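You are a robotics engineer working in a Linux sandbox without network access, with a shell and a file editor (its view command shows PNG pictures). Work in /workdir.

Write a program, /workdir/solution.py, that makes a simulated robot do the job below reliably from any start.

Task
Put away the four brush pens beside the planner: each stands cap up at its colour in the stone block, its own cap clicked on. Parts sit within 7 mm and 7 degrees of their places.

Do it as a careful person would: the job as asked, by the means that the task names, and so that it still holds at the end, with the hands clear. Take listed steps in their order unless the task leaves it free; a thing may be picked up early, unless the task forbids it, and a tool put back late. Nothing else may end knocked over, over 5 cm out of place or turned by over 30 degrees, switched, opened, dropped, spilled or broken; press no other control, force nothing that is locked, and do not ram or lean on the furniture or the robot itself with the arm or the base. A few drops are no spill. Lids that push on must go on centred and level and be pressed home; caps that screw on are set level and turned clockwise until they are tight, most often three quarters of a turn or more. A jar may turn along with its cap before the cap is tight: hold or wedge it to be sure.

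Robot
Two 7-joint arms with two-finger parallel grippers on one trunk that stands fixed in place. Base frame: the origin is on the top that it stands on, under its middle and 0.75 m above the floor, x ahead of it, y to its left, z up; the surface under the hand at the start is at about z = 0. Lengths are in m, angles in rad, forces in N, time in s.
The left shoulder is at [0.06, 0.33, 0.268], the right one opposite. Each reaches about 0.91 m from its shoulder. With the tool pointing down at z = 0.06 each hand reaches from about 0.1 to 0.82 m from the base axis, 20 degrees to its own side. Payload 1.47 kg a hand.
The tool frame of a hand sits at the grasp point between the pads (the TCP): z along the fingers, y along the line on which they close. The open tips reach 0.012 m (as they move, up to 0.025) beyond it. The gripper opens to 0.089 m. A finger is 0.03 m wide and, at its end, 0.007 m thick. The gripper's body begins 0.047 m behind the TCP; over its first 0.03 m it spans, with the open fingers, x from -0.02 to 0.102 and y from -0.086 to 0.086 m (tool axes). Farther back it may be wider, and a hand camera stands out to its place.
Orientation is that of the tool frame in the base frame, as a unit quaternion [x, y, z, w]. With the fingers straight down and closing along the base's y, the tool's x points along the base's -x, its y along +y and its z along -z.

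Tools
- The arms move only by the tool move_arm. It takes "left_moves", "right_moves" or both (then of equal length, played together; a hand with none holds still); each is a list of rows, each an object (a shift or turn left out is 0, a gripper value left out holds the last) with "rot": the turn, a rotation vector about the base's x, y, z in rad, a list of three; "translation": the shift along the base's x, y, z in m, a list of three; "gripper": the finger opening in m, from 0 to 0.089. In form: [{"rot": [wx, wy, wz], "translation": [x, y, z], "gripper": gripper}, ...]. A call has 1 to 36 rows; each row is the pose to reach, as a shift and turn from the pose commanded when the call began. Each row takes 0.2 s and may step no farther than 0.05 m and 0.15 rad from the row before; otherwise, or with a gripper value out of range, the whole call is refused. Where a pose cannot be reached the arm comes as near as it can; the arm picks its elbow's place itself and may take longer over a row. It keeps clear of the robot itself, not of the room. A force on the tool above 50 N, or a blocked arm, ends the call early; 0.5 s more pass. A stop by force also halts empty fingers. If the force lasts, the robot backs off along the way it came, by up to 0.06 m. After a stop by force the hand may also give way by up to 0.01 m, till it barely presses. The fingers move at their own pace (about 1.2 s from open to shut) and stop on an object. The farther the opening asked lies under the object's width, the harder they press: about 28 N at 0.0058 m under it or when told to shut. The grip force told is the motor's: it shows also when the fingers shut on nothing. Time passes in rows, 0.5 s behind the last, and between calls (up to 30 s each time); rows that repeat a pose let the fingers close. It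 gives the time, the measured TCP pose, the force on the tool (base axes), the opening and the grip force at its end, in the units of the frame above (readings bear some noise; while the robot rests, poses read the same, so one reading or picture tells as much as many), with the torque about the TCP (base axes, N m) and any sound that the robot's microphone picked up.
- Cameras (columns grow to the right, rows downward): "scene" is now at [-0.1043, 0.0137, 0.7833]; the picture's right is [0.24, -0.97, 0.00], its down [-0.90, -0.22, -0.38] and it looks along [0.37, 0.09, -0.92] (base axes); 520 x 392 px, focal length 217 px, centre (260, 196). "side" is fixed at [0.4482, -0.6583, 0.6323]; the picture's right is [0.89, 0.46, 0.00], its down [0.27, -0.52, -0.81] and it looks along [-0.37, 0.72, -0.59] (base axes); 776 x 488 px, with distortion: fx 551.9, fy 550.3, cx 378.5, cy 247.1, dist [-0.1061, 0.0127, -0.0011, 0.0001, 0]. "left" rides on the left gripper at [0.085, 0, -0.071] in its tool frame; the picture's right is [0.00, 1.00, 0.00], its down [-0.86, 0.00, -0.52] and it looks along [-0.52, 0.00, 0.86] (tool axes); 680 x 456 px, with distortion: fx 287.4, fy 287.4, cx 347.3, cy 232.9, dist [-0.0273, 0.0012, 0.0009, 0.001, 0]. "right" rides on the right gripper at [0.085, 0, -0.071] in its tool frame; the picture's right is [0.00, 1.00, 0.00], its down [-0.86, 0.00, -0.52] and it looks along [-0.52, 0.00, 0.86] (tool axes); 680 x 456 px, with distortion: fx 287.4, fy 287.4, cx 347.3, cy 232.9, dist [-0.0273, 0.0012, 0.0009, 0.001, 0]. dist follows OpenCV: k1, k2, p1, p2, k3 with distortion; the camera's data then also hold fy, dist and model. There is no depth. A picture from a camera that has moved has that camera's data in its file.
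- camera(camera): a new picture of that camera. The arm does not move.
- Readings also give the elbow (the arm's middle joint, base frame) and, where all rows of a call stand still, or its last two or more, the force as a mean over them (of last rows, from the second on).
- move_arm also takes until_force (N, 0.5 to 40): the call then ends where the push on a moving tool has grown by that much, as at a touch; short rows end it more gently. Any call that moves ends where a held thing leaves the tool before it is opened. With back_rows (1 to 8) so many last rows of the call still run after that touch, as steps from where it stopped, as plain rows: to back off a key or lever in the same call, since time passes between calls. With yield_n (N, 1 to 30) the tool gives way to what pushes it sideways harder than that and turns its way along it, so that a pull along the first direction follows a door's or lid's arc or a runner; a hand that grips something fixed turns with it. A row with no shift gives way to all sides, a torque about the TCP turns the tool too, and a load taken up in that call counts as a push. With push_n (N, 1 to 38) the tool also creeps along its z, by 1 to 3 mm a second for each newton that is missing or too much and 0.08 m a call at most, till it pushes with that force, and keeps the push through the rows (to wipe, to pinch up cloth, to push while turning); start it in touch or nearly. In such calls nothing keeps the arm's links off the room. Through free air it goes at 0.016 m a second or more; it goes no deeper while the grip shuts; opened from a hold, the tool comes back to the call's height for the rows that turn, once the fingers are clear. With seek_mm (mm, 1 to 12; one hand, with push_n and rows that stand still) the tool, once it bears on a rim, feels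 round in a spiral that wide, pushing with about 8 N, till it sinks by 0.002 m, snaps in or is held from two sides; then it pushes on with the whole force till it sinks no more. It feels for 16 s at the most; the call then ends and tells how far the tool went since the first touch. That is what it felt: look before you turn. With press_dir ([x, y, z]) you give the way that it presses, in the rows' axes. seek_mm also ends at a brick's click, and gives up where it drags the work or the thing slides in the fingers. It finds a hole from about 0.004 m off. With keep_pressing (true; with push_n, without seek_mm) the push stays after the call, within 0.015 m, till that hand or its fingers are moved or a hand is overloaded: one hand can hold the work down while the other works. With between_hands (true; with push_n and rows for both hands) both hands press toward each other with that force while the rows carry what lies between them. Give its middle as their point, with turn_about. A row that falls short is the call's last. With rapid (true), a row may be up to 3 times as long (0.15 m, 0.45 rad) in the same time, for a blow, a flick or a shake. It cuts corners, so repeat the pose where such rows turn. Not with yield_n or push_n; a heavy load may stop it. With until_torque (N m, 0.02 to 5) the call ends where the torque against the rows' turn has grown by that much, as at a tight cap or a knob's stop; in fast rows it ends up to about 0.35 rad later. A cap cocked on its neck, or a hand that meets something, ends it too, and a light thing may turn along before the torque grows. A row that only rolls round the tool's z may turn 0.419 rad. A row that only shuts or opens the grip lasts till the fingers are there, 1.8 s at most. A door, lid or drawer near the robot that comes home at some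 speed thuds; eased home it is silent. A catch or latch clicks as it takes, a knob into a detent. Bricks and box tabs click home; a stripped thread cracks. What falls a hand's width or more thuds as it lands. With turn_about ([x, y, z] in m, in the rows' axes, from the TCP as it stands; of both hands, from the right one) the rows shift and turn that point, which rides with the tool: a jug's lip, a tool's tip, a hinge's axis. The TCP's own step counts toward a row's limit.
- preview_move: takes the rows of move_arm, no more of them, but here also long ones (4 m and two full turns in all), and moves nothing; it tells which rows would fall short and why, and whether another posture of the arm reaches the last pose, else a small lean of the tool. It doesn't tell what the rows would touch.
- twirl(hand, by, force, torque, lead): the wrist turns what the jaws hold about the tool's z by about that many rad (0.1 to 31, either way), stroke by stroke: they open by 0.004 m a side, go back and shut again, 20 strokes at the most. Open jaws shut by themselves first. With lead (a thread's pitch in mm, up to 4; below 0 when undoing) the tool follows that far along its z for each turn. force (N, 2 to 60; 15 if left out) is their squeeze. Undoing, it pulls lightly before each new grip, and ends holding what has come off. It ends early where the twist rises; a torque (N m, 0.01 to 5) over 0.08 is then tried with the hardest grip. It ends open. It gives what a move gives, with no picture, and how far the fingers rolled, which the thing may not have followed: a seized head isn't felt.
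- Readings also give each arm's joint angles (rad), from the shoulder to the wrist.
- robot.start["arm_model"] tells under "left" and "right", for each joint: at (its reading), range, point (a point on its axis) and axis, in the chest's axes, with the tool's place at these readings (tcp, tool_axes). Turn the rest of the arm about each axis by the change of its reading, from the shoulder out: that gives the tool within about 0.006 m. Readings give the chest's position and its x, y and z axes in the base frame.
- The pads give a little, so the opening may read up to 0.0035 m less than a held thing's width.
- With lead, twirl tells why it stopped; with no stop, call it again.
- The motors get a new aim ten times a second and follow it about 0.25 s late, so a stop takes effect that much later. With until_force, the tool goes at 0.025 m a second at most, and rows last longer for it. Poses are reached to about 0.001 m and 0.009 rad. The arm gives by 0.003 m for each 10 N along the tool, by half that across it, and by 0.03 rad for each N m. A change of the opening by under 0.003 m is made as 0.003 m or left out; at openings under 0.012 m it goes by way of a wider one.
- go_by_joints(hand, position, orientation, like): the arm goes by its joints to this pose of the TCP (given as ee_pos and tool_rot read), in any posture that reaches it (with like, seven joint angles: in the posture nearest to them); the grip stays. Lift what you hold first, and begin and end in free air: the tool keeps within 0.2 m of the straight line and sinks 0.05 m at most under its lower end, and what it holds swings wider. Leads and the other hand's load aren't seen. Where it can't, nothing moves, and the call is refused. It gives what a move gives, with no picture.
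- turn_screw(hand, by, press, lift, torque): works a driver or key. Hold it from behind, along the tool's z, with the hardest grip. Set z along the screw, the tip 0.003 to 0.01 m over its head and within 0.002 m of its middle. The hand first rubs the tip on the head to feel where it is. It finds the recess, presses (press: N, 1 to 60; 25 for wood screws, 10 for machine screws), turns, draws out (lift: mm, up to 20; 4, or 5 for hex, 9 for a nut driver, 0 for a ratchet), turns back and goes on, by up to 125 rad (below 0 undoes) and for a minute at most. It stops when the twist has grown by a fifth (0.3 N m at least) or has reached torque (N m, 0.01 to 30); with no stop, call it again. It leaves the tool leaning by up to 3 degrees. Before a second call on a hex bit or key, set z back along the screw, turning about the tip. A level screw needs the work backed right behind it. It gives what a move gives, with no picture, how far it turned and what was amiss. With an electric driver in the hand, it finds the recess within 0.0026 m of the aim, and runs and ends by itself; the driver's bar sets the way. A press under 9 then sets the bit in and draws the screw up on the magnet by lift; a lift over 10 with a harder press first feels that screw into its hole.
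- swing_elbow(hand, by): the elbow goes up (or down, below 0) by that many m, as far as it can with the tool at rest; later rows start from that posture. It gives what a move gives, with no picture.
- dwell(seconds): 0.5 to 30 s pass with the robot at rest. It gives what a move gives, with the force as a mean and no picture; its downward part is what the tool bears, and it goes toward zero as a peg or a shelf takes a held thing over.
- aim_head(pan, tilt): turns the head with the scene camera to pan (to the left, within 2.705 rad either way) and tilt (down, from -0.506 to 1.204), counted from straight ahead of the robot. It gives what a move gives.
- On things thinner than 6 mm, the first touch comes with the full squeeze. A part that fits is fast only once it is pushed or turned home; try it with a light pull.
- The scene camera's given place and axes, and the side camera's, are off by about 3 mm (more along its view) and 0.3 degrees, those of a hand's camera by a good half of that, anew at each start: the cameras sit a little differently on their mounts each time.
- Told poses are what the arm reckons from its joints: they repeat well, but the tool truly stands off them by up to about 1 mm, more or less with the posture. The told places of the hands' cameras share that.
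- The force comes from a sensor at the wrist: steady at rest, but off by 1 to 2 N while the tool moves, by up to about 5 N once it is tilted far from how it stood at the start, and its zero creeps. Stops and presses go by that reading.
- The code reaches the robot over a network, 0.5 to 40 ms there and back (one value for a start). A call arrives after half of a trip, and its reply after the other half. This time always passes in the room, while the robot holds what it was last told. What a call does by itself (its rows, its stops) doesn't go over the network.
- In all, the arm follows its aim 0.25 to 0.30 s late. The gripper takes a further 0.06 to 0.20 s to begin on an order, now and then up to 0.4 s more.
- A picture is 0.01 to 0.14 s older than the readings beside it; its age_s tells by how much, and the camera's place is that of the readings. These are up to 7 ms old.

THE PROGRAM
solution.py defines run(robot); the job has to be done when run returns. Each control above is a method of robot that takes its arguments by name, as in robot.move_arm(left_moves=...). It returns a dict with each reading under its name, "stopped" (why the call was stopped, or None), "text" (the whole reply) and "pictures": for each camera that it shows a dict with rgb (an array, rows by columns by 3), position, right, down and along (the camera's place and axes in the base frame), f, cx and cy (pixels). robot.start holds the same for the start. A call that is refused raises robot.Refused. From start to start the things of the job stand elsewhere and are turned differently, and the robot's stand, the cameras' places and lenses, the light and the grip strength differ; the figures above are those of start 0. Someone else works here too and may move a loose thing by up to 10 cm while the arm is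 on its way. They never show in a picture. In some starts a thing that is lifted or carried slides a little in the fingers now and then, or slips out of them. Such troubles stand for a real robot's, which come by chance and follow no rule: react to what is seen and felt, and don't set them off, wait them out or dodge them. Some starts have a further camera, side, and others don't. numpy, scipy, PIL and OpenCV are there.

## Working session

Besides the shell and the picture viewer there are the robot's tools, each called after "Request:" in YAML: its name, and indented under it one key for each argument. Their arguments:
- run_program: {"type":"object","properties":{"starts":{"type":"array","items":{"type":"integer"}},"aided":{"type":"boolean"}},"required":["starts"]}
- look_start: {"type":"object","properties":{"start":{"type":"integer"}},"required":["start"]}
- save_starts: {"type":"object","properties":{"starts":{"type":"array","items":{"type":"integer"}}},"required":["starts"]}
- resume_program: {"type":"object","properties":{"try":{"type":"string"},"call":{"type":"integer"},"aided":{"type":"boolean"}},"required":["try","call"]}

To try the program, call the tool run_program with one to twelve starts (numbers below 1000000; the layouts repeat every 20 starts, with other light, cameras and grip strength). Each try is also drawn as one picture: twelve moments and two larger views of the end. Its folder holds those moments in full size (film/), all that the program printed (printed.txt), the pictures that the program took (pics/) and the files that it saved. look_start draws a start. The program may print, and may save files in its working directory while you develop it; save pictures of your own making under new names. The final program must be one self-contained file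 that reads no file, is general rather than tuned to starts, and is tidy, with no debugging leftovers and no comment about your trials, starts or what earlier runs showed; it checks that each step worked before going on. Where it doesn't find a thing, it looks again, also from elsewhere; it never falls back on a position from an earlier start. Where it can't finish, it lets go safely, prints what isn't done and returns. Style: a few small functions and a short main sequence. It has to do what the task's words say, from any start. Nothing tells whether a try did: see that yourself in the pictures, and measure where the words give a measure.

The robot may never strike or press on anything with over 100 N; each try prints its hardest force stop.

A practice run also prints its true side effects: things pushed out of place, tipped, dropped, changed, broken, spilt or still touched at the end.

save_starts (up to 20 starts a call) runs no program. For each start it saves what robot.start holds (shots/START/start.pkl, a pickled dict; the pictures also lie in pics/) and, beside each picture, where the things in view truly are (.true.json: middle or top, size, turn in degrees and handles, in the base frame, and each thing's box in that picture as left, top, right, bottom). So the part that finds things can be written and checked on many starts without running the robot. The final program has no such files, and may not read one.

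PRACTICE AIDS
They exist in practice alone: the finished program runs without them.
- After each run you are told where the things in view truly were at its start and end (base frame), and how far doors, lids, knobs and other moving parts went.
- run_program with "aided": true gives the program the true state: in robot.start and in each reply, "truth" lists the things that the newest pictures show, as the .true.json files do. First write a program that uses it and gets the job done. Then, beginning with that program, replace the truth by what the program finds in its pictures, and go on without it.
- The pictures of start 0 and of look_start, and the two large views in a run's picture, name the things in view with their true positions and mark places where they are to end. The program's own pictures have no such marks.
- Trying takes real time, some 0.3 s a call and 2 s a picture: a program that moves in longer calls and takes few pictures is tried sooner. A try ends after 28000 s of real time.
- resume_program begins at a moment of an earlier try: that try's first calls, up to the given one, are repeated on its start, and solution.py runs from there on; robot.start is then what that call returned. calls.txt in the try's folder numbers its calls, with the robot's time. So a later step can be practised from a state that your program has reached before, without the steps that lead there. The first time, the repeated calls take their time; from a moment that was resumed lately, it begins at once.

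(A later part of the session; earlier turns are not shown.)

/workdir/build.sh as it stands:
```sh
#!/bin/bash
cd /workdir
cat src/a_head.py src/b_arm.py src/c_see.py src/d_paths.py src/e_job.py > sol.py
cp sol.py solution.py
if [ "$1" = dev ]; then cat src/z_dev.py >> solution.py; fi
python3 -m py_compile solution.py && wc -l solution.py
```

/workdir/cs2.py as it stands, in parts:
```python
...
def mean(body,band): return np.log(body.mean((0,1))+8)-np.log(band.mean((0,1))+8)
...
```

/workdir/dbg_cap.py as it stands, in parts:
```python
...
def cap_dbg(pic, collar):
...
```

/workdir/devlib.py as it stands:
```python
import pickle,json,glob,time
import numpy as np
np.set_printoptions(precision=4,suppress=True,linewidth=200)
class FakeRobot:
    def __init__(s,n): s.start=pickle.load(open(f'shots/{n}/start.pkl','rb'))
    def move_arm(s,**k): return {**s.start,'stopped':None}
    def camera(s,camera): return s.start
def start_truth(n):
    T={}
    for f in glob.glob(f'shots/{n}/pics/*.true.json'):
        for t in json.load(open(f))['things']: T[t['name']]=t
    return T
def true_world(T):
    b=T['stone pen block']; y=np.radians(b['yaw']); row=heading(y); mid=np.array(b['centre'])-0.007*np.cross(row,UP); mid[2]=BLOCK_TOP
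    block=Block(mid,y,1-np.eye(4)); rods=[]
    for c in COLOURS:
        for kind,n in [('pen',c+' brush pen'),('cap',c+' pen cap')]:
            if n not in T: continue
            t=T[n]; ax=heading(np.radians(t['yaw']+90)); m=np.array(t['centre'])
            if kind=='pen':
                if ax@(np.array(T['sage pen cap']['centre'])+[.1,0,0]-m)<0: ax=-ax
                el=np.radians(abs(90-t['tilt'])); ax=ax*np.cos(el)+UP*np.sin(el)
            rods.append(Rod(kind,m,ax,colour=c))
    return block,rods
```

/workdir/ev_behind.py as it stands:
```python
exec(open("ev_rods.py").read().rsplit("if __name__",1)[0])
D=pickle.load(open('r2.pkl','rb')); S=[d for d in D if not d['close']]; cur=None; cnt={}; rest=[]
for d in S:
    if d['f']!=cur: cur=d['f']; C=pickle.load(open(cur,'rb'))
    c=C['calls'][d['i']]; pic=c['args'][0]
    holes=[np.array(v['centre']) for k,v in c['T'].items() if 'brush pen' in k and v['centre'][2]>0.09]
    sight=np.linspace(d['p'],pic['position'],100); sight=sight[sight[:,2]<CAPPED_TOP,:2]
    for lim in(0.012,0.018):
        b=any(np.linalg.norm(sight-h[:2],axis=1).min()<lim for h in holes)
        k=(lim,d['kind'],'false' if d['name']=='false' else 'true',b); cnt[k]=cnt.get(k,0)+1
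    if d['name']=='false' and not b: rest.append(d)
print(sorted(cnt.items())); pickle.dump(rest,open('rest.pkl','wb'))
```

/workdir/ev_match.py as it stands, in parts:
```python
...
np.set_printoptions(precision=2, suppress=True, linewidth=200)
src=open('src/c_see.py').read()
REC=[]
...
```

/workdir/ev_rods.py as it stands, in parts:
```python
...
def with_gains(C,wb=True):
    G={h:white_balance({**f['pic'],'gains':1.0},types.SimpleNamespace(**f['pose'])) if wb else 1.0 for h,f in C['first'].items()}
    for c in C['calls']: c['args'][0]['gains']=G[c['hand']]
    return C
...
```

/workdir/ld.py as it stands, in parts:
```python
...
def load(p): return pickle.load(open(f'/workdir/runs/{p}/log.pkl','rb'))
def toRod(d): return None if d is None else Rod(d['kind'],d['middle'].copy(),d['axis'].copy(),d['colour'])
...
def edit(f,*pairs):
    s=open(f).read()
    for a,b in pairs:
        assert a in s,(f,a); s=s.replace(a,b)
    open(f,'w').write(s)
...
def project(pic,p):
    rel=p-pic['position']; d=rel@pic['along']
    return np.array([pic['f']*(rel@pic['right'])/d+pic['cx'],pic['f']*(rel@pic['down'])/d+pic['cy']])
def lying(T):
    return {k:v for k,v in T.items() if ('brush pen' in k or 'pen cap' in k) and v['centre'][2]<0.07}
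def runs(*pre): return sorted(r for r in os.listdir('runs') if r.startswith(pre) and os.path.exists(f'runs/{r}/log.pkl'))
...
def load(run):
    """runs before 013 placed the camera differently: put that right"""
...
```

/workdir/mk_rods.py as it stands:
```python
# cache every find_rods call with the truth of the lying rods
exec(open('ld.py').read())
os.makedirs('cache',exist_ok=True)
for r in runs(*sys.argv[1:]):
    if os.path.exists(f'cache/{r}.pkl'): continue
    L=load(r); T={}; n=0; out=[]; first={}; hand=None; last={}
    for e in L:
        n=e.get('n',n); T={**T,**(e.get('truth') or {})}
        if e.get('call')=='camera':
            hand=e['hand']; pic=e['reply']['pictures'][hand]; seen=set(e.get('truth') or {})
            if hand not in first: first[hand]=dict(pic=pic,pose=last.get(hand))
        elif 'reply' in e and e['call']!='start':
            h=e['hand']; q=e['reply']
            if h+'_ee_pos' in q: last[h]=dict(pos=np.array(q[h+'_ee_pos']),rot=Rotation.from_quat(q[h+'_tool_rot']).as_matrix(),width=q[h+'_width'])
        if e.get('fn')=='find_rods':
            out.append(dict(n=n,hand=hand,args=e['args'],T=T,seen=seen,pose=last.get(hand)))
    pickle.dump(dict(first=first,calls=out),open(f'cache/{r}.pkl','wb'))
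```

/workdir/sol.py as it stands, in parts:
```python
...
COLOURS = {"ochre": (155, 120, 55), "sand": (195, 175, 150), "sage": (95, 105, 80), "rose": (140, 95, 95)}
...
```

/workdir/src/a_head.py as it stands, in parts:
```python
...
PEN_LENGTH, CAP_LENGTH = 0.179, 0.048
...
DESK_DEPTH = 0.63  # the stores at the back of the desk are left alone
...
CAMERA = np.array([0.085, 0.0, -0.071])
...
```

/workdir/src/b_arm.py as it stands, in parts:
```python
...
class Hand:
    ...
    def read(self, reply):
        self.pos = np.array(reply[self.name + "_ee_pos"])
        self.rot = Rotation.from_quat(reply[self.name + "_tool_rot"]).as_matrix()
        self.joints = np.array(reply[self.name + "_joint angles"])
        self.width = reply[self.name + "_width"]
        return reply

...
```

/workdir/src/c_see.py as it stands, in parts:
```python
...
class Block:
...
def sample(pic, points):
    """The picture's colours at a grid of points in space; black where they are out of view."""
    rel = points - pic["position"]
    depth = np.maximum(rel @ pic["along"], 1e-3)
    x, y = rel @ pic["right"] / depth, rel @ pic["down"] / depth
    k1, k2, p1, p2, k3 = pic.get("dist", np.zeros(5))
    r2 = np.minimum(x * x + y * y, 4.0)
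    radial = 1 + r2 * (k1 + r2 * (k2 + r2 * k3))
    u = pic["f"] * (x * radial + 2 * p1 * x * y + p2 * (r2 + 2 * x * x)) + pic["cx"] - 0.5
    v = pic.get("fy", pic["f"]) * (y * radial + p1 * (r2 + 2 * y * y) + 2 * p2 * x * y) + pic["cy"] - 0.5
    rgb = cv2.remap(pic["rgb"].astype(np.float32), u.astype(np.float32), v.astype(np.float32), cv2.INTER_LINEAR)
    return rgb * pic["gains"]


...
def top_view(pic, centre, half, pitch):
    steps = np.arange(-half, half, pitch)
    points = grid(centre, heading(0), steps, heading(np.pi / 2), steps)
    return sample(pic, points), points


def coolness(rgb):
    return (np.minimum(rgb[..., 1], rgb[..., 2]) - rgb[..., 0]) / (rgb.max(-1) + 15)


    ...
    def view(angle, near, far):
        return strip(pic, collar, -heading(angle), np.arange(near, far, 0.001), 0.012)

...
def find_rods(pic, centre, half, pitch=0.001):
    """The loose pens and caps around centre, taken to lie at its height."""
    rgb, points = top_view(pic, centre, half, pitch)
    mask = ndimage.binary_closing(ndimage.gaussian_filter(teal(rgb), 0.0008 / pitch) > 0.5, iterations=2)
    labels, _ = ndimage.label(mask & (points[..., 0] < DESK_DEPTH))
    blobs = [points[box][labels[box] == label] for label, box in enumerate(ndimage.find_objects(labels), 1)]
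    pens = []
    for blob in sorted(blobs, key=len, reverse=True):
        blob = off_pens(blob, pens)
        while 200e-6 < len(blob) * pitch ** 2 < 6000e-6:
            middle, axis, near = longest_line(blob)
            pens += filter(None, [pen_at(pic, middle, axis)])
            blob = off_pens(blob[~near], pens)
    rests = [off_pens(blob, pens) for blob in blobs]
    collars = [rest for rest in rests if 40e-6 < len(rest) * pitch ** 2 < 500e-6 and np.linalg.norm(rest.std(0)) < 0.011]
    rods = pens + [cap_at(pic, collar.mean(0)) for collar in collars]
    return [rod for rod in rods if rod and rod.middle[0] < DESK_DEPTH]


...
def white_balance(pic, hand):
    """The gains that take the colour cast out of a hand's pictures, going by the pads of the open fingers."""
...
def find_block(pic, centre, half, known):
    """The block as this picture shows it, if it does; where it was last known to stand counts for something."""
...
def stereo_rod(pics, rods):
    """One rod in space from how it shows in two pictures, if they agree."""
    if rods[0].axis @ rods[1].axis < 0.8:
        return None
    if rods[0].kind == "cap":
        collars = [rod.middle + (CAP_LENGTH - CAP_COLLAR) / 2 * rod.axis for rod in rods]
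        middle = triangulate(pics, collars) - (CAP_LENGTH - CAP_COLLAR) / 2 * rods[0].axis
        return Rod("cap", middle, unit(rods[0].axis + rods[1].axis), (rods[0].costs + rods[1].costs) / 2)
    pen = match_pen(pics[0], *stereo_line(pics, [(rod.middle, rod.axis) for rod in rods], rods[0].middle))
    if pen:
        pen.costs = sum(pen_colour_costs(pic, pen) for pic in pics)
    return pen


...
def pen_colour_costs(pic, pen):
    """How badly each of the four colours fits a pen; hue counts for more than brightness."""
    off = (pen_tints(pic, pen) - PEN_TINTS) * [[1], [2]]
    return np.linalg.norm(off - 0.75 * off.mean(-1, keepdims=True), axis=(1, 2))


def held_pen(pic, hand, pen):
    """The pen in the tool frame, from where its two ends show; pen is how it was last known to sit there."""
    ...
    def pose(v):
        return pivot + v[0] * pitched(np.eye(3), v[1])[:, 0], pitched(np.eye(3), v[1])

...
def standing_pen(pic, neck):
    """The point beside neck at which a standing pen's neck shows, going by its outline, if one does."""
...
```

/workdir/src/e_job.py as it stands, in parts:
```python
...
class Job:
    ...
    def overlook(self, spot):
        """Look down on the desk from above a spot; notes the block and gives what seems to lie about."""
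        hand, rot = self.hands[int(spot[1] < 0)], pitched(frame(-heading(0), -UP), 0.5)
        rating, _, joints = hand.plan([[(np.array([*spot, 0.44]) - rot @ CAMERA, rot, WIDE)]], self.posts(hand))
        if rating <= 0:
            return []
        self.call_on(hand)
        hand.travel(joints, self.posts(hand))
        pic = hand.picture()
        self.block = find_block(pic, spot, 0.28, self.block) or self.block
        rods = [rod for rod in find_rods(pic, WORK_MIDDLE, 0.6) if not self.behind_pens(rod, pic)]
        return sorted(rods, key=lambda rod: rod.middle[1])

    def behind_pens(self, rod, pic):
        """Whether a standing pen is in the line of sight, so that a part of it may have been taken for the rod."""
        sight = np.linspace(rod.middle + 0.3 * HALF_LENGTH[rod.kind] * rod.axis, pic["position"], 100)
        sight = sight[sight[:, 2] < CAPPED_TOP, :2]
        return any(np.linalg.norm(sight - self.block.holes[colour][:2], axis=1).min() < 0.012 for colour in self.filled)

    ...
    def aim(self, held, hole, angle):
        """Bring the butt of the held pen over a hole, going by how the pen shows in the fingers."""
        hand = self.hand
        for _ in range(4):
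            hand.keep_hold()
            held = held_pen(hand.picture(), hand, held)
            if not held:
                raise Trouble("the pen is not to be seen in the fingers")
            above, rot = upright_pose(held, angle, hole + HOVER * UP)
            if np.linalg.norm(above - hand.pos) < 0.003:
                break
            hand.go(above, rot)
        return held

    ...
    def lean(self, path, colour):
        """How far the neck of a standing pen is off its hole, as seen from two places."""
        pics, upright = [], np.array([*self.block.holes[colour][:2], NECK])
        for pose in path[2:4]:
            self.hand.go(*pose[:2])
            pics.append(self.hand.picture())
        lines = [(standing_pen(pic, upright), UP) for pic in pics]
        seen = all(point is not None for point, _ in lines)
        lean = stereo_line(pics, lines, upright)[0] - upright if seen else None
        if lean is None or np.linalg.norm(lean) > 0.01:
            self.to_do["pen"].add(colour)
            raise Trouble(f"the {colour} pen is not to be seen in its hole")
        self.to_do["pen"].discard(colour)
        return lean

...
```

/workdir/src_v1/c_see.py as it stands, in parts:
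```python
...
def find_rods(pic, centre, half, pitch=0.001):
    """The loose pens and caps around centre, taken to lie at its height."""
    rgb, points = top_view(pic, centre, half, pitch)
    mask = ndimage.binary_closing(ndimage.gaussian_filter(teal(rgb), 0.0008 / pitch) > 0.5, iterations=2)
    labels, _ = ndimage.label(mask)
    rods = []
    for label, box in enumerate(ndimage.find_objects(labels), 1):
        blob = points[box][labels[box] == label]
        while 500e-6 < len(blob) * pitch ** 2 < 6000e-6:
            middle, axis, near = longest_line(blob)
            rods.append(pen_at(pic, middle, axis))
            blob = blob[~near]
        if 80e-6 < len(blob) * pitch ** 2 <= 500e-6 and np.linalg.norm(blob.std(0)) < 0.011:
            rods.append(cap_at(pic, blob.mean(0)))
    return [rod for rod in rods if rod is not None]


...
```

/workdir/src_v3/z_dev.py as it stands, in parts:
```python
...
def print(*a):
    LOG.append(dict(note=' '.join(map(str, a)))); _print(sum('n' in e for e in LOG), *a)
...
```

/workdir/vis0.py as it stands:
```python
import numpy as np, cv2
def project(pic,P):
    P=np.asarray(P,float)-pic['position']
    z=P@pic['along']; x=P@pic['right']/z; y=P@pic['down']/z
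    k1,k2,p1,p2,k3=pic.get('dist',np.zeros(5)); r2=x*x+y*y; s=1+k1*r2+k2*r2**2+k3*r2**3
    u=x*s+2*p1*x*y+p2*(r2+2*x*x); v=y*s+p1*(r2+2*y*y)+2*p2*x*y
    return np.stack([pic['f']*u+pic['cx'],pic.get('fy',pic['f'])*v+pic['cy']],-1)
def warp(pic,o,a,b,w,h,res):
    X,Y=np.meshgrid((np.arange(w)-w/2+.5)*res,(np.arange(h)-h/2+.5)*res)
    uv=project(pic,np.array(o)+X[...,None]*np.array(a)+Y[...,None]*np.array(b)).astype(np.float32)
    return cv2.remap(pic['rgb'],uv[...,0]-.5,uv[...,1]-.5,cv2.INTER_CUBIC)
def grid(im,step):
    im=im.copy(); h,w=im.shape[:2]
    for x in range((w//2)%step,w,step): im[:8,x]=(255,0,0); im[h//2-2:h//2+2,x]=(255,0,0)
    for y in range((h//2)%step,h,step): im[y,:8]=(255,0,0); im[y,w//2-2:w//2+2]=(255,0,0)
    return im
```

View /workdir/v/a.png

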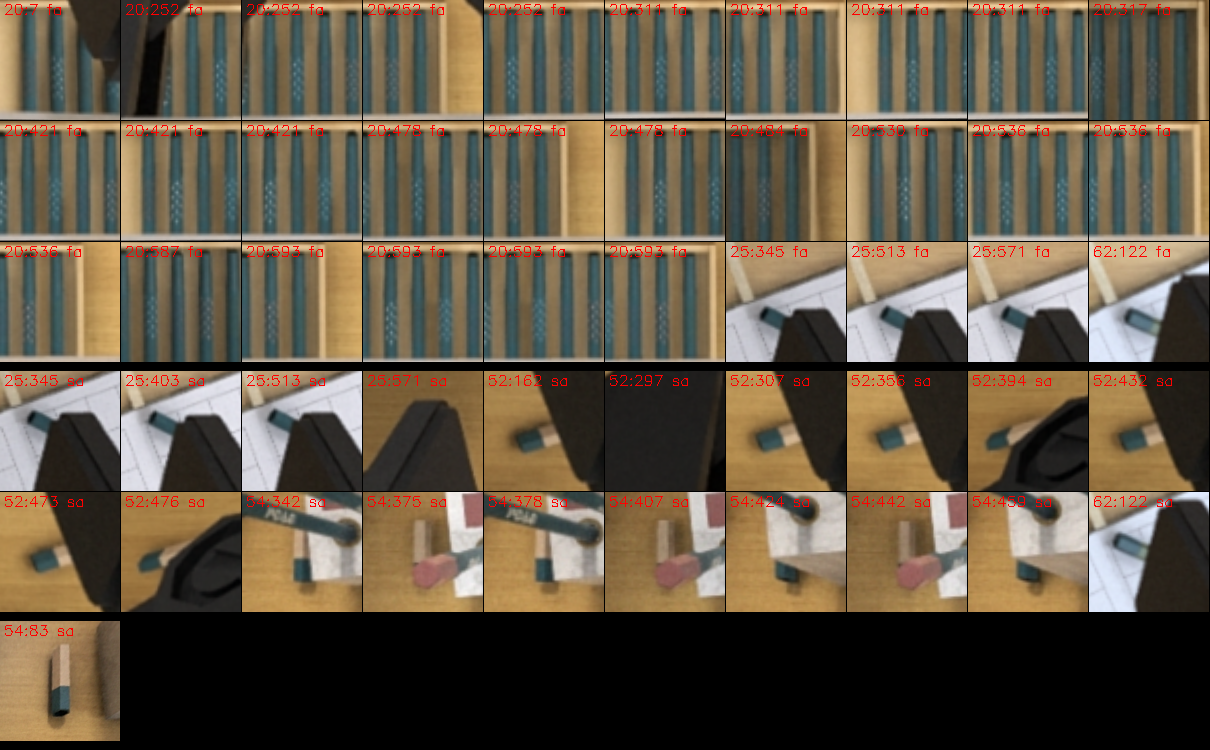

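```bash
cd /workdir && python3 - <<'E'
exec(open('ld.py').read())
edit('src/c_see.py',('''    labels, _ = ndimage.label(mask & (points[..., 0] < DESK_DEPTH))
    blobs = [points[box][labels[box] == label] for label, box in enumerate(ndimage.find_objects(labels), 1)]
''','''    labels, _ = ndimage.label(mask)
    blobs = [points[box][labels[box] == label] for label, box in enumerate(ndimage.find_objects(labels), 1)]
    blobs = [blob for blob in blobs if blob[:, 0].mean() < DESK_DEPTH]
'''))
E
cat > dbg3.py <<'E'
exec(open("ev_rods.py").read().rsplit("if __name__",1)[0])
exec(open('dbg_cap.py').read().split('\n',1)[1].rsplit("if __name__",1)[0])
C=with_gains(pickle.load(open(f'cache/019_start54.pkl','rb')))
_c=cap_at
def cap_at(pic,spot):
    rgb, points = top_view(pic, spot, 0.016, 0.0005)
    cool = ndimage.gaussian_filter(coolness(rgb), 1.6)
    parts, _ = ndimage.label(cool > min(0.115, cool[24:40, 24:40].mean() - 0.06))
    collar=points[parts == parts[24:40, 24:40].max()].mean(0)
    r=_c(pic,spot); print(spot.round(4),collar.round(4),cool[24:40, 24:40].mean(),np.bincount(parts.ravel()),r is not None,cap_dbg(pic,collar)); return r
for c in C['calls']:
    if c['n']==83: find_rods(*c['args']); print()
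E
python3 dbg3.py
```

```text
[ 0.2683 -0.2347  0.0055] [ 0.2653 -0.2348  0.0055] 0.12922421 [3433  663] True {'rough': np.float64(0.0), 'so': np.float32(0.42), 'parts': (array([0.53, 0.51, 0.41], dtype=float32), np.float32(0.09)), 'tint': array([0.83, 0.51, 0.34], dtype=float32), 'cost': np.float64(0.21), 'tb': np.float32(0.0), 'tc': np.float32(0.56)}
[ 0.3329 -0.1839  0.0055] [ 0.333  -0.184   0.0055] 0.18012834 [3389  707] False {'rough': np.float64(305.0), 'so': np.float32(0.14), 'parts': (array([0.25, 0.24, 0.27], dtype=float32), np.float32(0.15)), 'tint': array([ 0.83,  0.38, -0.03], dtype=float32), 'cost': np.float64(0.35), 'tb': np.float32(0.0), 'tc': np.float32(0.87)}

[ 0.2646 -0.2344  0.0055] [ 0.2641 -0.2343  0.0055] 0.18660516 [3449  631   16] False {'rough': np.float64(0.0), 'so': np.float32(0.33), 'parts': (array([0.44, 0.36, 0.32], dtype=float32), np.float32(0.06)), 'tint': array([1.15, 0.67, 0.45], dtype=float32), 'cost': np.float64(0.16), 'tb': np.float32(0.0), 'tc': np.float32(0.98)}
[ 0.3344 -0.1814  0.0055] [ 0.3345 -0.1816  0.0055] 0.17094216 [3280  816] False {'rough': np.float64(305.0), 'so': np.float32(0.1), 'parts': (array([0.23, 0.23, 0.3 ], dtype=float32), np.float32(0.18)), 'tint': array([ 0.83,  0.36, -0.06], dtype=float32), 'cost': np.float64(0.33), 'tb': np.float32(0.0), 'tc': np.float32(0.89)}
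```

```bash
cd /workdir && python3 - <<'E'
exec(open('ld.py').read())
edit('src/c_see.py',('''    """The picture's colours at a grid of points in space; black where they are out of view."""''','''    """The picture's colours at a grid of points in space; zero only where they are out of view."""'''),
('''    rgb = cv2.remap(pic["rgb"].astype(np.float32), u.astype(np.float32), v.astype(np.float32), cv2.INTER_LINEAR)
    return rgb * pic["gains"]
''','''    rgb = pic["rgb"].astype(np.float32) + 0.01
    return pic["gains"] * cv2.remap(rgb, u.astype(np.float32), v.astype(np.float32), cv2.INTER_LINEAR)
'''))
E
python3 dbg3.py | cut -c1-110; export OMP_NUM_THREADS=1 OPENBLAS_NUM_THREADS=1; time python3 ev_rods.py r2.pkl; python3 ev_behind.py
```

```text
[ 0.2683 -0.2347  0.0055] [ 0.2654 -0.2348  0.0055] 0.1295006 [3434  662] True {'rough': np.float64(0.0), 'so'
[ 0.3329 -0.1839  0.0055] [ 0.333  -0.184   0.0055] 0.18009566 [3389  707] False {'rough': np.float64(305.0), 

[ 0.2646 -0.2344  0.0055] [ 0.2641 -0.2343  0.0055] 0.18656336 [3450  630   16] True {'rough': np.float64(0.0)
[ 0.3344 -0.1814  0.0055] [ 0.3345 -0.1816  0.0055] 0.17091054 [3280  816] False {'rough': np.float64(305.0), 

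close pen missed 0 of 972 false 26 wrong colour 0
close cap missed 0 of 1060 false 30 wrong colour 0
far pen missed 13 of 420 false 10 wrong colour 0
far cap missed 32 of 634 false 140 wrong colour 5
cap err along/across mm, deg [[-7.0, -6.0, -0.8, 1.0, 1.6], [-6.8, -5.5, 0.2, 4.7, 6.8], [-2.0, -1.0, 0.0, 1.0, 2.0]] flipped 2
cap err along/across mm, deg [[-11.5, -10.2, -0.0, 12.7, 13.9], [-6.9, -5.9, 0.3, 4.0, 7.1], [-18.6, -7.9, 0.0, 3.0, 4.5]] flipped 32
[((0.012, 'cap', 'false', False), 6), ((0.012, 'cap', 'false', True), 134), ((0.012, 'cap', 'true', False), 630), ((0.012, 'cap', 'true', True), 4), ((0.012, 'pen', 'false', False), 1), ((0.012, 'pen', 'false', True), 9), ((0.012, 'pen', 'true', False), 420), ((0.018, 'cap', 'false', False), 6), ((0.018, 'cap', 'false', True), 134), ((0.018, 'cap', 'true', False), 626), ((0.018, 'cap', 'true', True), 8), ((0.018, 'pen', 'false', False), 1), ((0.018, 'pen', 'false', True), 9), ((0.018, 'pen', 'true', False), 420)]
real	7m22.876s
user	13m20.145s
sys	0m28.219s
```

```bash
cd /workdir && cat >> ld.py <<'E'
_load2=load
def load(run):
    """pictures logged before the white balance get their gains"""
    import types
    L=_load2(run); pose={}; G={}; at={}
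    for e in L:
        if e.get('call') in ('move_arm','go_by_joints') and 'reply' in e:
            h=e['hand']; r=e['reply']; pose[h]=types.SimpleNamespace(pos=np.array(r[h+'_ee_pos']),rot=Rotation.from_quat(r[h+'_tool_rot']).as_matrix(),width=r[h+'_width'])
        if e.get('call')=='camera':
            h=e['hand']; x=pose[h]; pic=e['reply']['pictures'][h]
            if h not in G: G[h]=white_balance({**pic,'position':x.pos+x.rot@CAMERA,'gains':1.0},x)
            pic['gains']=at[id(pic['rgb'])]=1.0 if os.environ.get('NOWB') else G[h]
        def fix(a):
            if isinstance(a,dict) and 'rgb' in a: a['gains']=at[id(a['rgb'])]
            elif isinstance(a,list): [fix(b) for b in a]
        if 'fn' in e: fix(e['args'])
    return L
E
cat > ev_all.py <<'E'
# held_pen, standing_pen, pen colours and find_block with the present code against what was logged / the truth
exec(open('ld.py').read())
import types
from multiprocessing import Pool
cv2.setNumThreads(1)
def one(r):
    L=load(r); T={}; out=[]; n=0; eye={}; k=0
    for e in L:
        n=e.get('n',n); T={**T,**(e.get('truth') or {})}; fn=e.get('fn')
        if fn=='held_pen':
            pic,h,pen=e['args']; h=types.SimpleNamespace(**h); h.eye=(pic['position']-h.pos)@h.rot
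            new=held_pen(pic,h,toRod(pen)); old=e['result']
            out.append(('held',r,n,np.nan if new is None else 0 if old is None else 1e3*np.linalg.norm(new.middle-PEN_LENGTH/2*new.axis-old['middle']+PEN_LENGTH/2*old['axis'])))
        if fn=='standing_pen' and e['result'] is not None:
            new=standing_pen(*e['args']); out.append(('standing',r,n,np.nan if new is None else 1e3*np.linalg.norm(new-e['result'])))
        if fn=='pen_colour_costs':
            pic,pen=e['args']; pen=toRod(pen); d={c:np.linalg.norm(np.array(T[c+' brush pen']['centre'])-pen.middle) for c in COLOURS if c+' brush pen' in T}; c=min(d,key=d.get)
            if d[c]<0.01:
                co=pen_colour_costs(pic,pen); i=list(COLOURS).index(c); out.append(('colour',r,n,np.delete(co,i).min()-co[i]))
        if fn=='find_block':
            k+=1
            if k%3!=1: continue
            pic,c,h,_=e['args']; b=find_block(pic,c,h,None); tb=true_world(T)[0]
            out.append(('block',r,n,np.nan if b is None else 1e3*max(np.linalg.norm(b.holes[c]-tb.holes[c]) for c in COLOURS),e['result'] is not None))
    return out
with Pool(2) as p: D=sum(p.map(one,runs(*sys.argv[1:]),1),[])
for k in('held','standing','colour','block'):
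    S=[d for d in D if d[0]==k]; v=np.array([d[3] for d in S]); print(k,len(v),'none',np.isnan(v).sum(),np.nanpercentile(v,[0,1,50,99,100]).round(2))
    bad=[d for d in S if (d[3]<0.01 if k=='colour' else not d[3]<{'held':1.5,'standing':0.7,'block':3}[k]) and (k!='block' or d[4])]; print('  ',[(d[1][4:],d[2],round(float(d[3]),2)) for d in bad[:14]])
E
export OMP_NUM_THREADS=1 OPENBLAS_NUM_THREADS=1; time python3 ev_all.py 017 018 019
```

```text
held 288 none 0 [0.   0.   0.18 0.99 1.17]
   []
standing 278 none 0 [0.  0.  0.  0.1 0.1]
   []
colour 630 none 0 [-0.03  0.05  0.17  0.29  0.3 ]
   [('start43', 50, -0.03)]
block 173 none 18 [  0.25   0.33   1.42 180.3  180.77]
   [('start26', 252, 180.77), ('start26', 311, 90.79), ('start27', 255, 180.44), ('start40', 7, 3.06), ('start40', 125, 3.38), ('start47', 7, 3.24), ('start50', 7, 3.11), ('start52', 159, 90.59), ('start52', 168, nan), ('start52', 304, 91.13), ('start52', 313, nan), ('start52', 429, 91.12), ('start52', 438, nan), ('start52', 464, 91.64)]
real	3m20.926s
user	5m29.020s
sys	0m37.479s
```

```bash
cd /workdir && ./build.sh dev && rm -rf src_v3 && cp -r src src_v3
```

```text
1095 solution.py
```

Request:
run_program:
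  starts: [54,62,64,65,66,67,68,69,70,71,72,73]
  aided: true

```text
start 54: the program ran to its end; ended at 486 s after 293 calls; force stops 0; side effects: none; picture: runs/020_start54/film.png
truly, at the start (base frame, m): stone pen block middle [0.232, -0.107, 0.028], turned -84.0 degrees; ochre brush pen middle [0.29, 0.326, 0.005], turned -89.0 degrees; sand brush pen middle [0.324, 0.36, 0.005], turned -114.0 degrees; sage brush pen middle [0.426, -0.035, 0.017], turned 13.0 degrees; rose brush pen middle [0.367, -0.117, 0.005], turned 154.0 degrees; ochre pen cap middle [0.219, 0.191, 0.006], turned -86.0 degrees; sand pen cap middle [0.251, -0.235, 0.006], turned -90.0 degrees; sage pen cap middle [0.329, 0.118, 0.017], turned 150.0 degrees; rose pen cap middle [0.206, 0.27, 0.006], turned -90.0 degrees; blush highlighter cap middle [0.669, -0.163, 0.122], turned 0.0 degrees; sepia fineliner cap middle [0.669, -0.137, 0.122], turned 0.0 degrees; black fineliner cap middle [0.669, -0.111, 0.122], turned 0.0 degrees; binder clip lever middle [0.474, -0.01, 0.015], turned to 31.4 degrees (shut 0.0, open 68.0); wire binder clip middle [0.478, -0.021, 0.002], turned -71.0 degrees; blush highlighter middle [0.67, -0.163, 0.066], turned 0.0 degrees; sepia fineliner middle [0.67, -0.137, 0.066], turned 0.0 degrees
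truly, at the end (base frame, m): stone pen block middle [0.232, -0.107, 0.028], turned -84.0 degrees; ochre brush pen middle [0.233, -0.038, 0.102], turned 129.0 degrees; sand brush pen middle [0.237, -0.083, 0.102], turned 120.0 degrees; sage brush pen middle [0.242, -0.129, 0.102], turned 110.0 degrees; rose brush pen middle [0.246, -0.175, 0.102], turned -64.0 degrees; ochre pen cap middle [0.232, -0.039, 0.177], turned -72.0 degrees; sand pen cap middle [0.237, -0.083, 0.177], turned -30.0 degrees; sage pen cap middle [0.242, -0.129, 0.177], turned -48.0 degrees; rose pen cap middle [0.246, -0.175, 0.177], turned -110.0 degrees; swatch card middle [0.26, 0.65, 0.0], its own corners [[0.216, 0.697, 0.0], [0.231, 0.593, 0.0], [0.304, 0.603, 0.0], [0.289, 0.707, 0.0]], 100% lying open; shopping card middle [0.34, 0.83, 0.0], its own corners [[0.308, 0.885, 0.0], [0.299, 0.781, 0.0], [0.372, 0.774, 0.0], [0.382, 0.879, 0.0]], 100% lying open; ink pad lid middle [0.399, 0.65, 0.014], turned to -0.0 degrees (shut 0.0, open 175.0); sepia ink pad middle [0.4, 0.65, 0.006], turned -90.0 degrees; print key middle [0.316, -0.532, 0.039], slid to -0.0 (shut 0.0, open 0.002); 'to do' stamp middle [0.488, 0.702, 0.017], turned -78.0 degrees; punch plunger middle [0.492, 0.85, 0.043], slid to -0.0 (shut 0.0, open 0.007)
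truly, parts that move: binder clip lever turns from 0 (shut) to 68 (open) degrees: 31.4 at the start, 31.4 to 31.4 on the way, 31.4 at the end; cassette flap turns from 0 (shut) to 110 (open) degrees: -0 at the start, -0 to -0 on the way, -0 at the end; label printer's power key slides from 0 (shut) to 2 (open) mm: -0 at the start, -0 to -0 on the way, -0 at the end; print key slides from 0 (shut) to 2 (open) mm: -0 at the start, -0 to -0 on the way, -0 at the end; shavings drawer slides from 0 (shut) to 50 (open) mm: 0 at the start, 0 to 0 on the way, 0 at the end; planner cover turns from 0 (shut) to 180 (open) degrees: 177.9 at the start, 177.9 to 178 on the way, 177.9 at the end; binder clip lever turns from 0 (shut) to 67 (open) degrees: 32.2 at the start, 32.2 to 32.2 on the way, 32.2 at the end; binder clip lever turns from 0 (shut) to 68 (open) degrees: 31.4 at the start, 31.4 to 31.4 on the way, 31.4 at the end

start 62: the program ran to its end; ended at 628 s after 397 calls; force stops 0; side effects: none; picture: runs/020_start62/film.png
truly, at the start (base frame, m): stone pen block middle [0.184, -0.097, 0.028], turned 109.0 degrees; ochre brush pen middle [0.292, 0.277, 0.005], turned -90.0 degrees; sand brush pen middle [0.324, 0.31, 0.005], turned -114.0 degrees; sage brush pen middle [0.461, -0.072, 0.017], turned 19.0 degrees; rose brush pen middle [0.367, -0.167, 0.005], turned 154.0 degrees; ochre pen cap middle [0.219, 0.143, 0.006], turned -86.0 degrees; sand pen cap middle [0.251, -0.285, 0.006], turned -90.0 degrees; sage pen cap middle [0.348, 0.071, 0.017], turned 156.0 degrees; rose pen cap middle [0.206, 0.22, 0.006], turned -90.0 degrees; left calendar page middle [0.398, 0.143, 0.012], its own corners [[0.278, 0.162, 0.014],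 [0.335, 0.036, 0.009], [0.521, 0.123, 0.009], [0.461, 0.247, 0.014]], 100% lying open; planner cover middle [0.397, 0.145, 0.007], turned to 177.9 degrees (shut 0.0, open 180.0); binder clip lever middle [0.366, 0.205, 0.015], turned to 32.8 degrees (shut 0.0, open 67.0); blush highlighter cap middle [0.669, -0.213, 0.122], turned 0.0 degrees; right calendar page middle [0.457, 0.016, 0.013], its own corners [[0.335, 0.036, 0.009], [0.395, -0.088, 0.014], [0.578, -0.002, 0.014], [0.521, 0.123, 0.009]], 100% lying open; sepia fineliner cap middle [0.669, -0.187, 0.122], turned 0.0 degrees; black fineliner cap middle [0.669, -0.161, 0.122], turned 0.0 degrees
truly, at the end (base frame, m): stone pen block middle [0.184, -0.097, 0.028], turned 109.0 degrees; ochre brush pen middle [0.2, -0.165, 0.102], turned 19.0 degrees; sand brush pen middle [0.184, -0.121, 0.102], turned 111.0 degrees; sage brush pen middle [0.17, -0.077, 0.102], turned 140.0 degrees; rose brush pen middle [0.155, -0.034, 0.102], turned -80.0 degrees; ochre pen cap middle [0.2, -0.165, 0.177], turned -110.0 degrees; sand pen cap middle [0.184, -0.121, 0.177], turned -70.0 degrees; sage pen cap middle [0.446, -0.097, 0.006], turned 108.0 degrees; rose pen cap middle [0.155, -0.034, 0.177], turned -70.0 degrees; print key middle [0.316, -0.582, 0.039], slid to -0.0 (shut 0.0, open 0.002); shopping card middle [0.34, 0.78, 0.0], its own corners [[0.308, 0.835, 0.0], [0.299, 0.731, 0.0], [0.372, 0.724, 0.0], [0.382, 0.829, 0.0]], 100% lying open; swatch card middle [0.26, 0.6, 0.0], its own corners [[0.216, 0.647, 0.0], [0.231, 0.543, 0.0], [0.304, 0.553, 0.0], [0.289, 0.657, 0.0]], 100% lying open; label printer's power key middle [0.316, -0.534, 0.039], slid to -0.0 (shut 0.0, open 0.002); label printer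 middle [0.36, -0.56, 0.018], turned -90.0 degrees; ink pad lid middle [0.399, 0.6, 0.014], turned to -0.0 degrees (shut 0.0, open 175.0); cassette flap middle [0.39, -0.56, 0.035], turned to -0.0 degrees (shut 0.0, open 110.0)
truly, parts that move: planner cover turns from 0 (shut) to 180 (open) degrees: 177.9 at the start, 177.9 to 177.9 on the way, 177.9 at the end; binder clip lever turns from 0 (shut) to 67 (open) degrees: 32.8 at the start, 32.2 to 32.8 on the way, 32.2 at the end; cassette flap turns from 0 (shut) to 110 (open) degrees: -0 at the start, -0 to -0 on the way, -0 at the end; label printer's power key slides from 0 (shut) to 2 (open) mm: -0 at the start, -0 to -0 on the way, -0 at the end; print key slides from 0 (shut) to 2 (open) mm: -0 at the start, -0 to -0 on the way, -0 at the end; binder clip lever turns from 0 (shut) to 68 (open) degrees: 31.4 at the start, 31.4 to 32.4 on the way, 31.4 at the end; binder clip lever turns from 0 (shut) to 67 (open) degrees: 32.8 at the start, 32.2 to 32.8 on the way, 32.2 at the end; binder clip lever turns from 0 (shut) to 68 (open) degrees: 31.4 at the start, 31.4 to 31.4 on the way, 31.4 at the end
263 Trying again: the left arm was stopped: stopped (left hand): the held thing left the tool; the commanded pose is now the measured one.
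282 Trying again: the left hand is empty.
304 Trying again: the left hand is empty.
326 Trying again: the left hand is empty.
348 Trying again: the left hand is empty.
370 Trying again: the left hand is empty.
392 Trying again: the left hand is empty.
397 Not done: cap of sage.

start 64: the program ran to its end; ended at 460 s after 270 calls; force stops 0; side effects: none; picture: runs/020_start64/film.png
truly, at the start (base frame, m): stone pen block middle [0.196, -0.228, 0.028], turned -76.0 degrees; ochre brush pen middle [0.287, 0.174, 0.005], turned -93.0 degrees; sand brush pen middle [0.324, 0.21, 0.005], turned -114.0 degrees; sage brush pen middle [0.432, -0.184, 0.017], turned 7.0 degrees; rose brush pen middle [0.367, -0.267, 0.005], turned 154.0 degrees; ochre pen cap middle [0.206, 0.045, 0.006], turned -90.0 degrees; sand pen cap middle [0.251, -0.385, 0.006], turned -90.0 degrees; sage pen cap middle [0.352, -0.021, 0.017], turned 144.0 degrees; rose pen cap middle [0.206, 0.12, 0.006], turned -90.0 degrees; label printer's power key middle [0.316, -0.634, 0.039], slid to -0.0 (shut 0.0, open 0.002); cassette flap middle [0.39, -0.66, 0.035], turned to -0.0 degrees (shut 0.0, open 110.0); print key middle [0.316, -0.682, 0.039], slid to -0.0 (shut 0.0, open 0.002); label printer middle [0.36, -0.66, 0.018], turned -90.0 degrees; 2B pencil middle [0.516, -0.518, 0.004], turned -92.0 degrees; HB pencil middle [0.516, -0.485, 0.004], turned -90.0 degrees; eraser middle [0.23, -0.47, 0.006], turned -70.0 degrees
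truly, at the end (base frame, m): stone pen block middle [0.196, -0.228, 0.028], turned -76.0 degrees; ochre brush pen middle [0.185, -0.16, 0.102], turned 141.0 degrees; sand brush pen middle [0.196, -0.205, 0.102], turned 101.0 degrees; sage brush pen middle [0.209, -0.249, 0.102], turned 132.0 degrees; rose brush pen middle [0.219, -0.294, 0.102], turned -73.0 degrees; ochre pen cap middle [0.185, -0.161, 0.177], turned -30.0 degrees; sand pen cap middle [0.196, -0.205, 0.177], turned -80.0 degrees; sage pen cap middle [0.209, -0.249, 0.177], turned -69.0 degrees; rose pen cap middle [0.219, -0.294, 0.177], turned -70.0 degrees; print key middle [0.316, -0.682, 0.039], slid to -0.0 (shut 0.0, open 0.002); label printer's power key middle [0.316, -0.634, 0.039], slid to -0.0 (shut 0.0, open 0.002); label printer middle [0.36, -0.66, 0.018], turned -90.0 degrees; cassette flap middle [0.39, -0.66, 0.035], turned to -0.0 degrees (shut 0.0, open 110.0); shopping card middle [0.34, 0.68, 0.0], its own corners [[0.308, 0.735, 0.0], [0.299, 0.631, 0.0], [0.372, 0.624, 0.0], [0.382, 0.729, 0.0]], 100% lying open; misspelt label middle [0.245, -0.64, 0.0], turned -66.0 degrees; punch plunger middle [0.492, 0.7, 0.043], slid to -0.0 (shut 0.0, open 0.007)
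truly, parts that move: label printer's power key slides from 0 (shut) to 2 (open) mm: -0 at the start, -0 to -0 on the way, -0 at the end; cassette flap turns from 0 (shut) to 110 (open) degrees: -0 at the start, -0 to -0 on the way, -0 at the end; print key slides from 0 (shut) to 2 (open) mm: -0 at the start, -0 to -0 on the way, -0 at the end; binder clip lever turns from 0 (shut) to 67 (open) degrees: 32.4 at the start, 32.3 to 33.6 on the way, 32.3 at the end; punch plunger slides from 0 (shut) to 7 (open) mm: -0 at the start, -0 to -0 on the way, -0 at the end; binder clip lever turns from 0 (shut) to 68 (open) degrees: 31.4 at the start, 31.4 to 31.4 on the way, 31.4 at the end; planner cover turns from 0 (shut) to 180 (open) degrees: 177.9 at the start, 177.9 to 177.9 on the way, 177.9 at the end; ink pad lid turns from 0 (shut) to 175 (open) degrees: -0 at the start, -0 to -0 on the way, -0 at the end

start 65: the program ran to its end; ended at 444 s after 269 calls; force stops 0; side effects: none; picture: runs/020_start65/film.png
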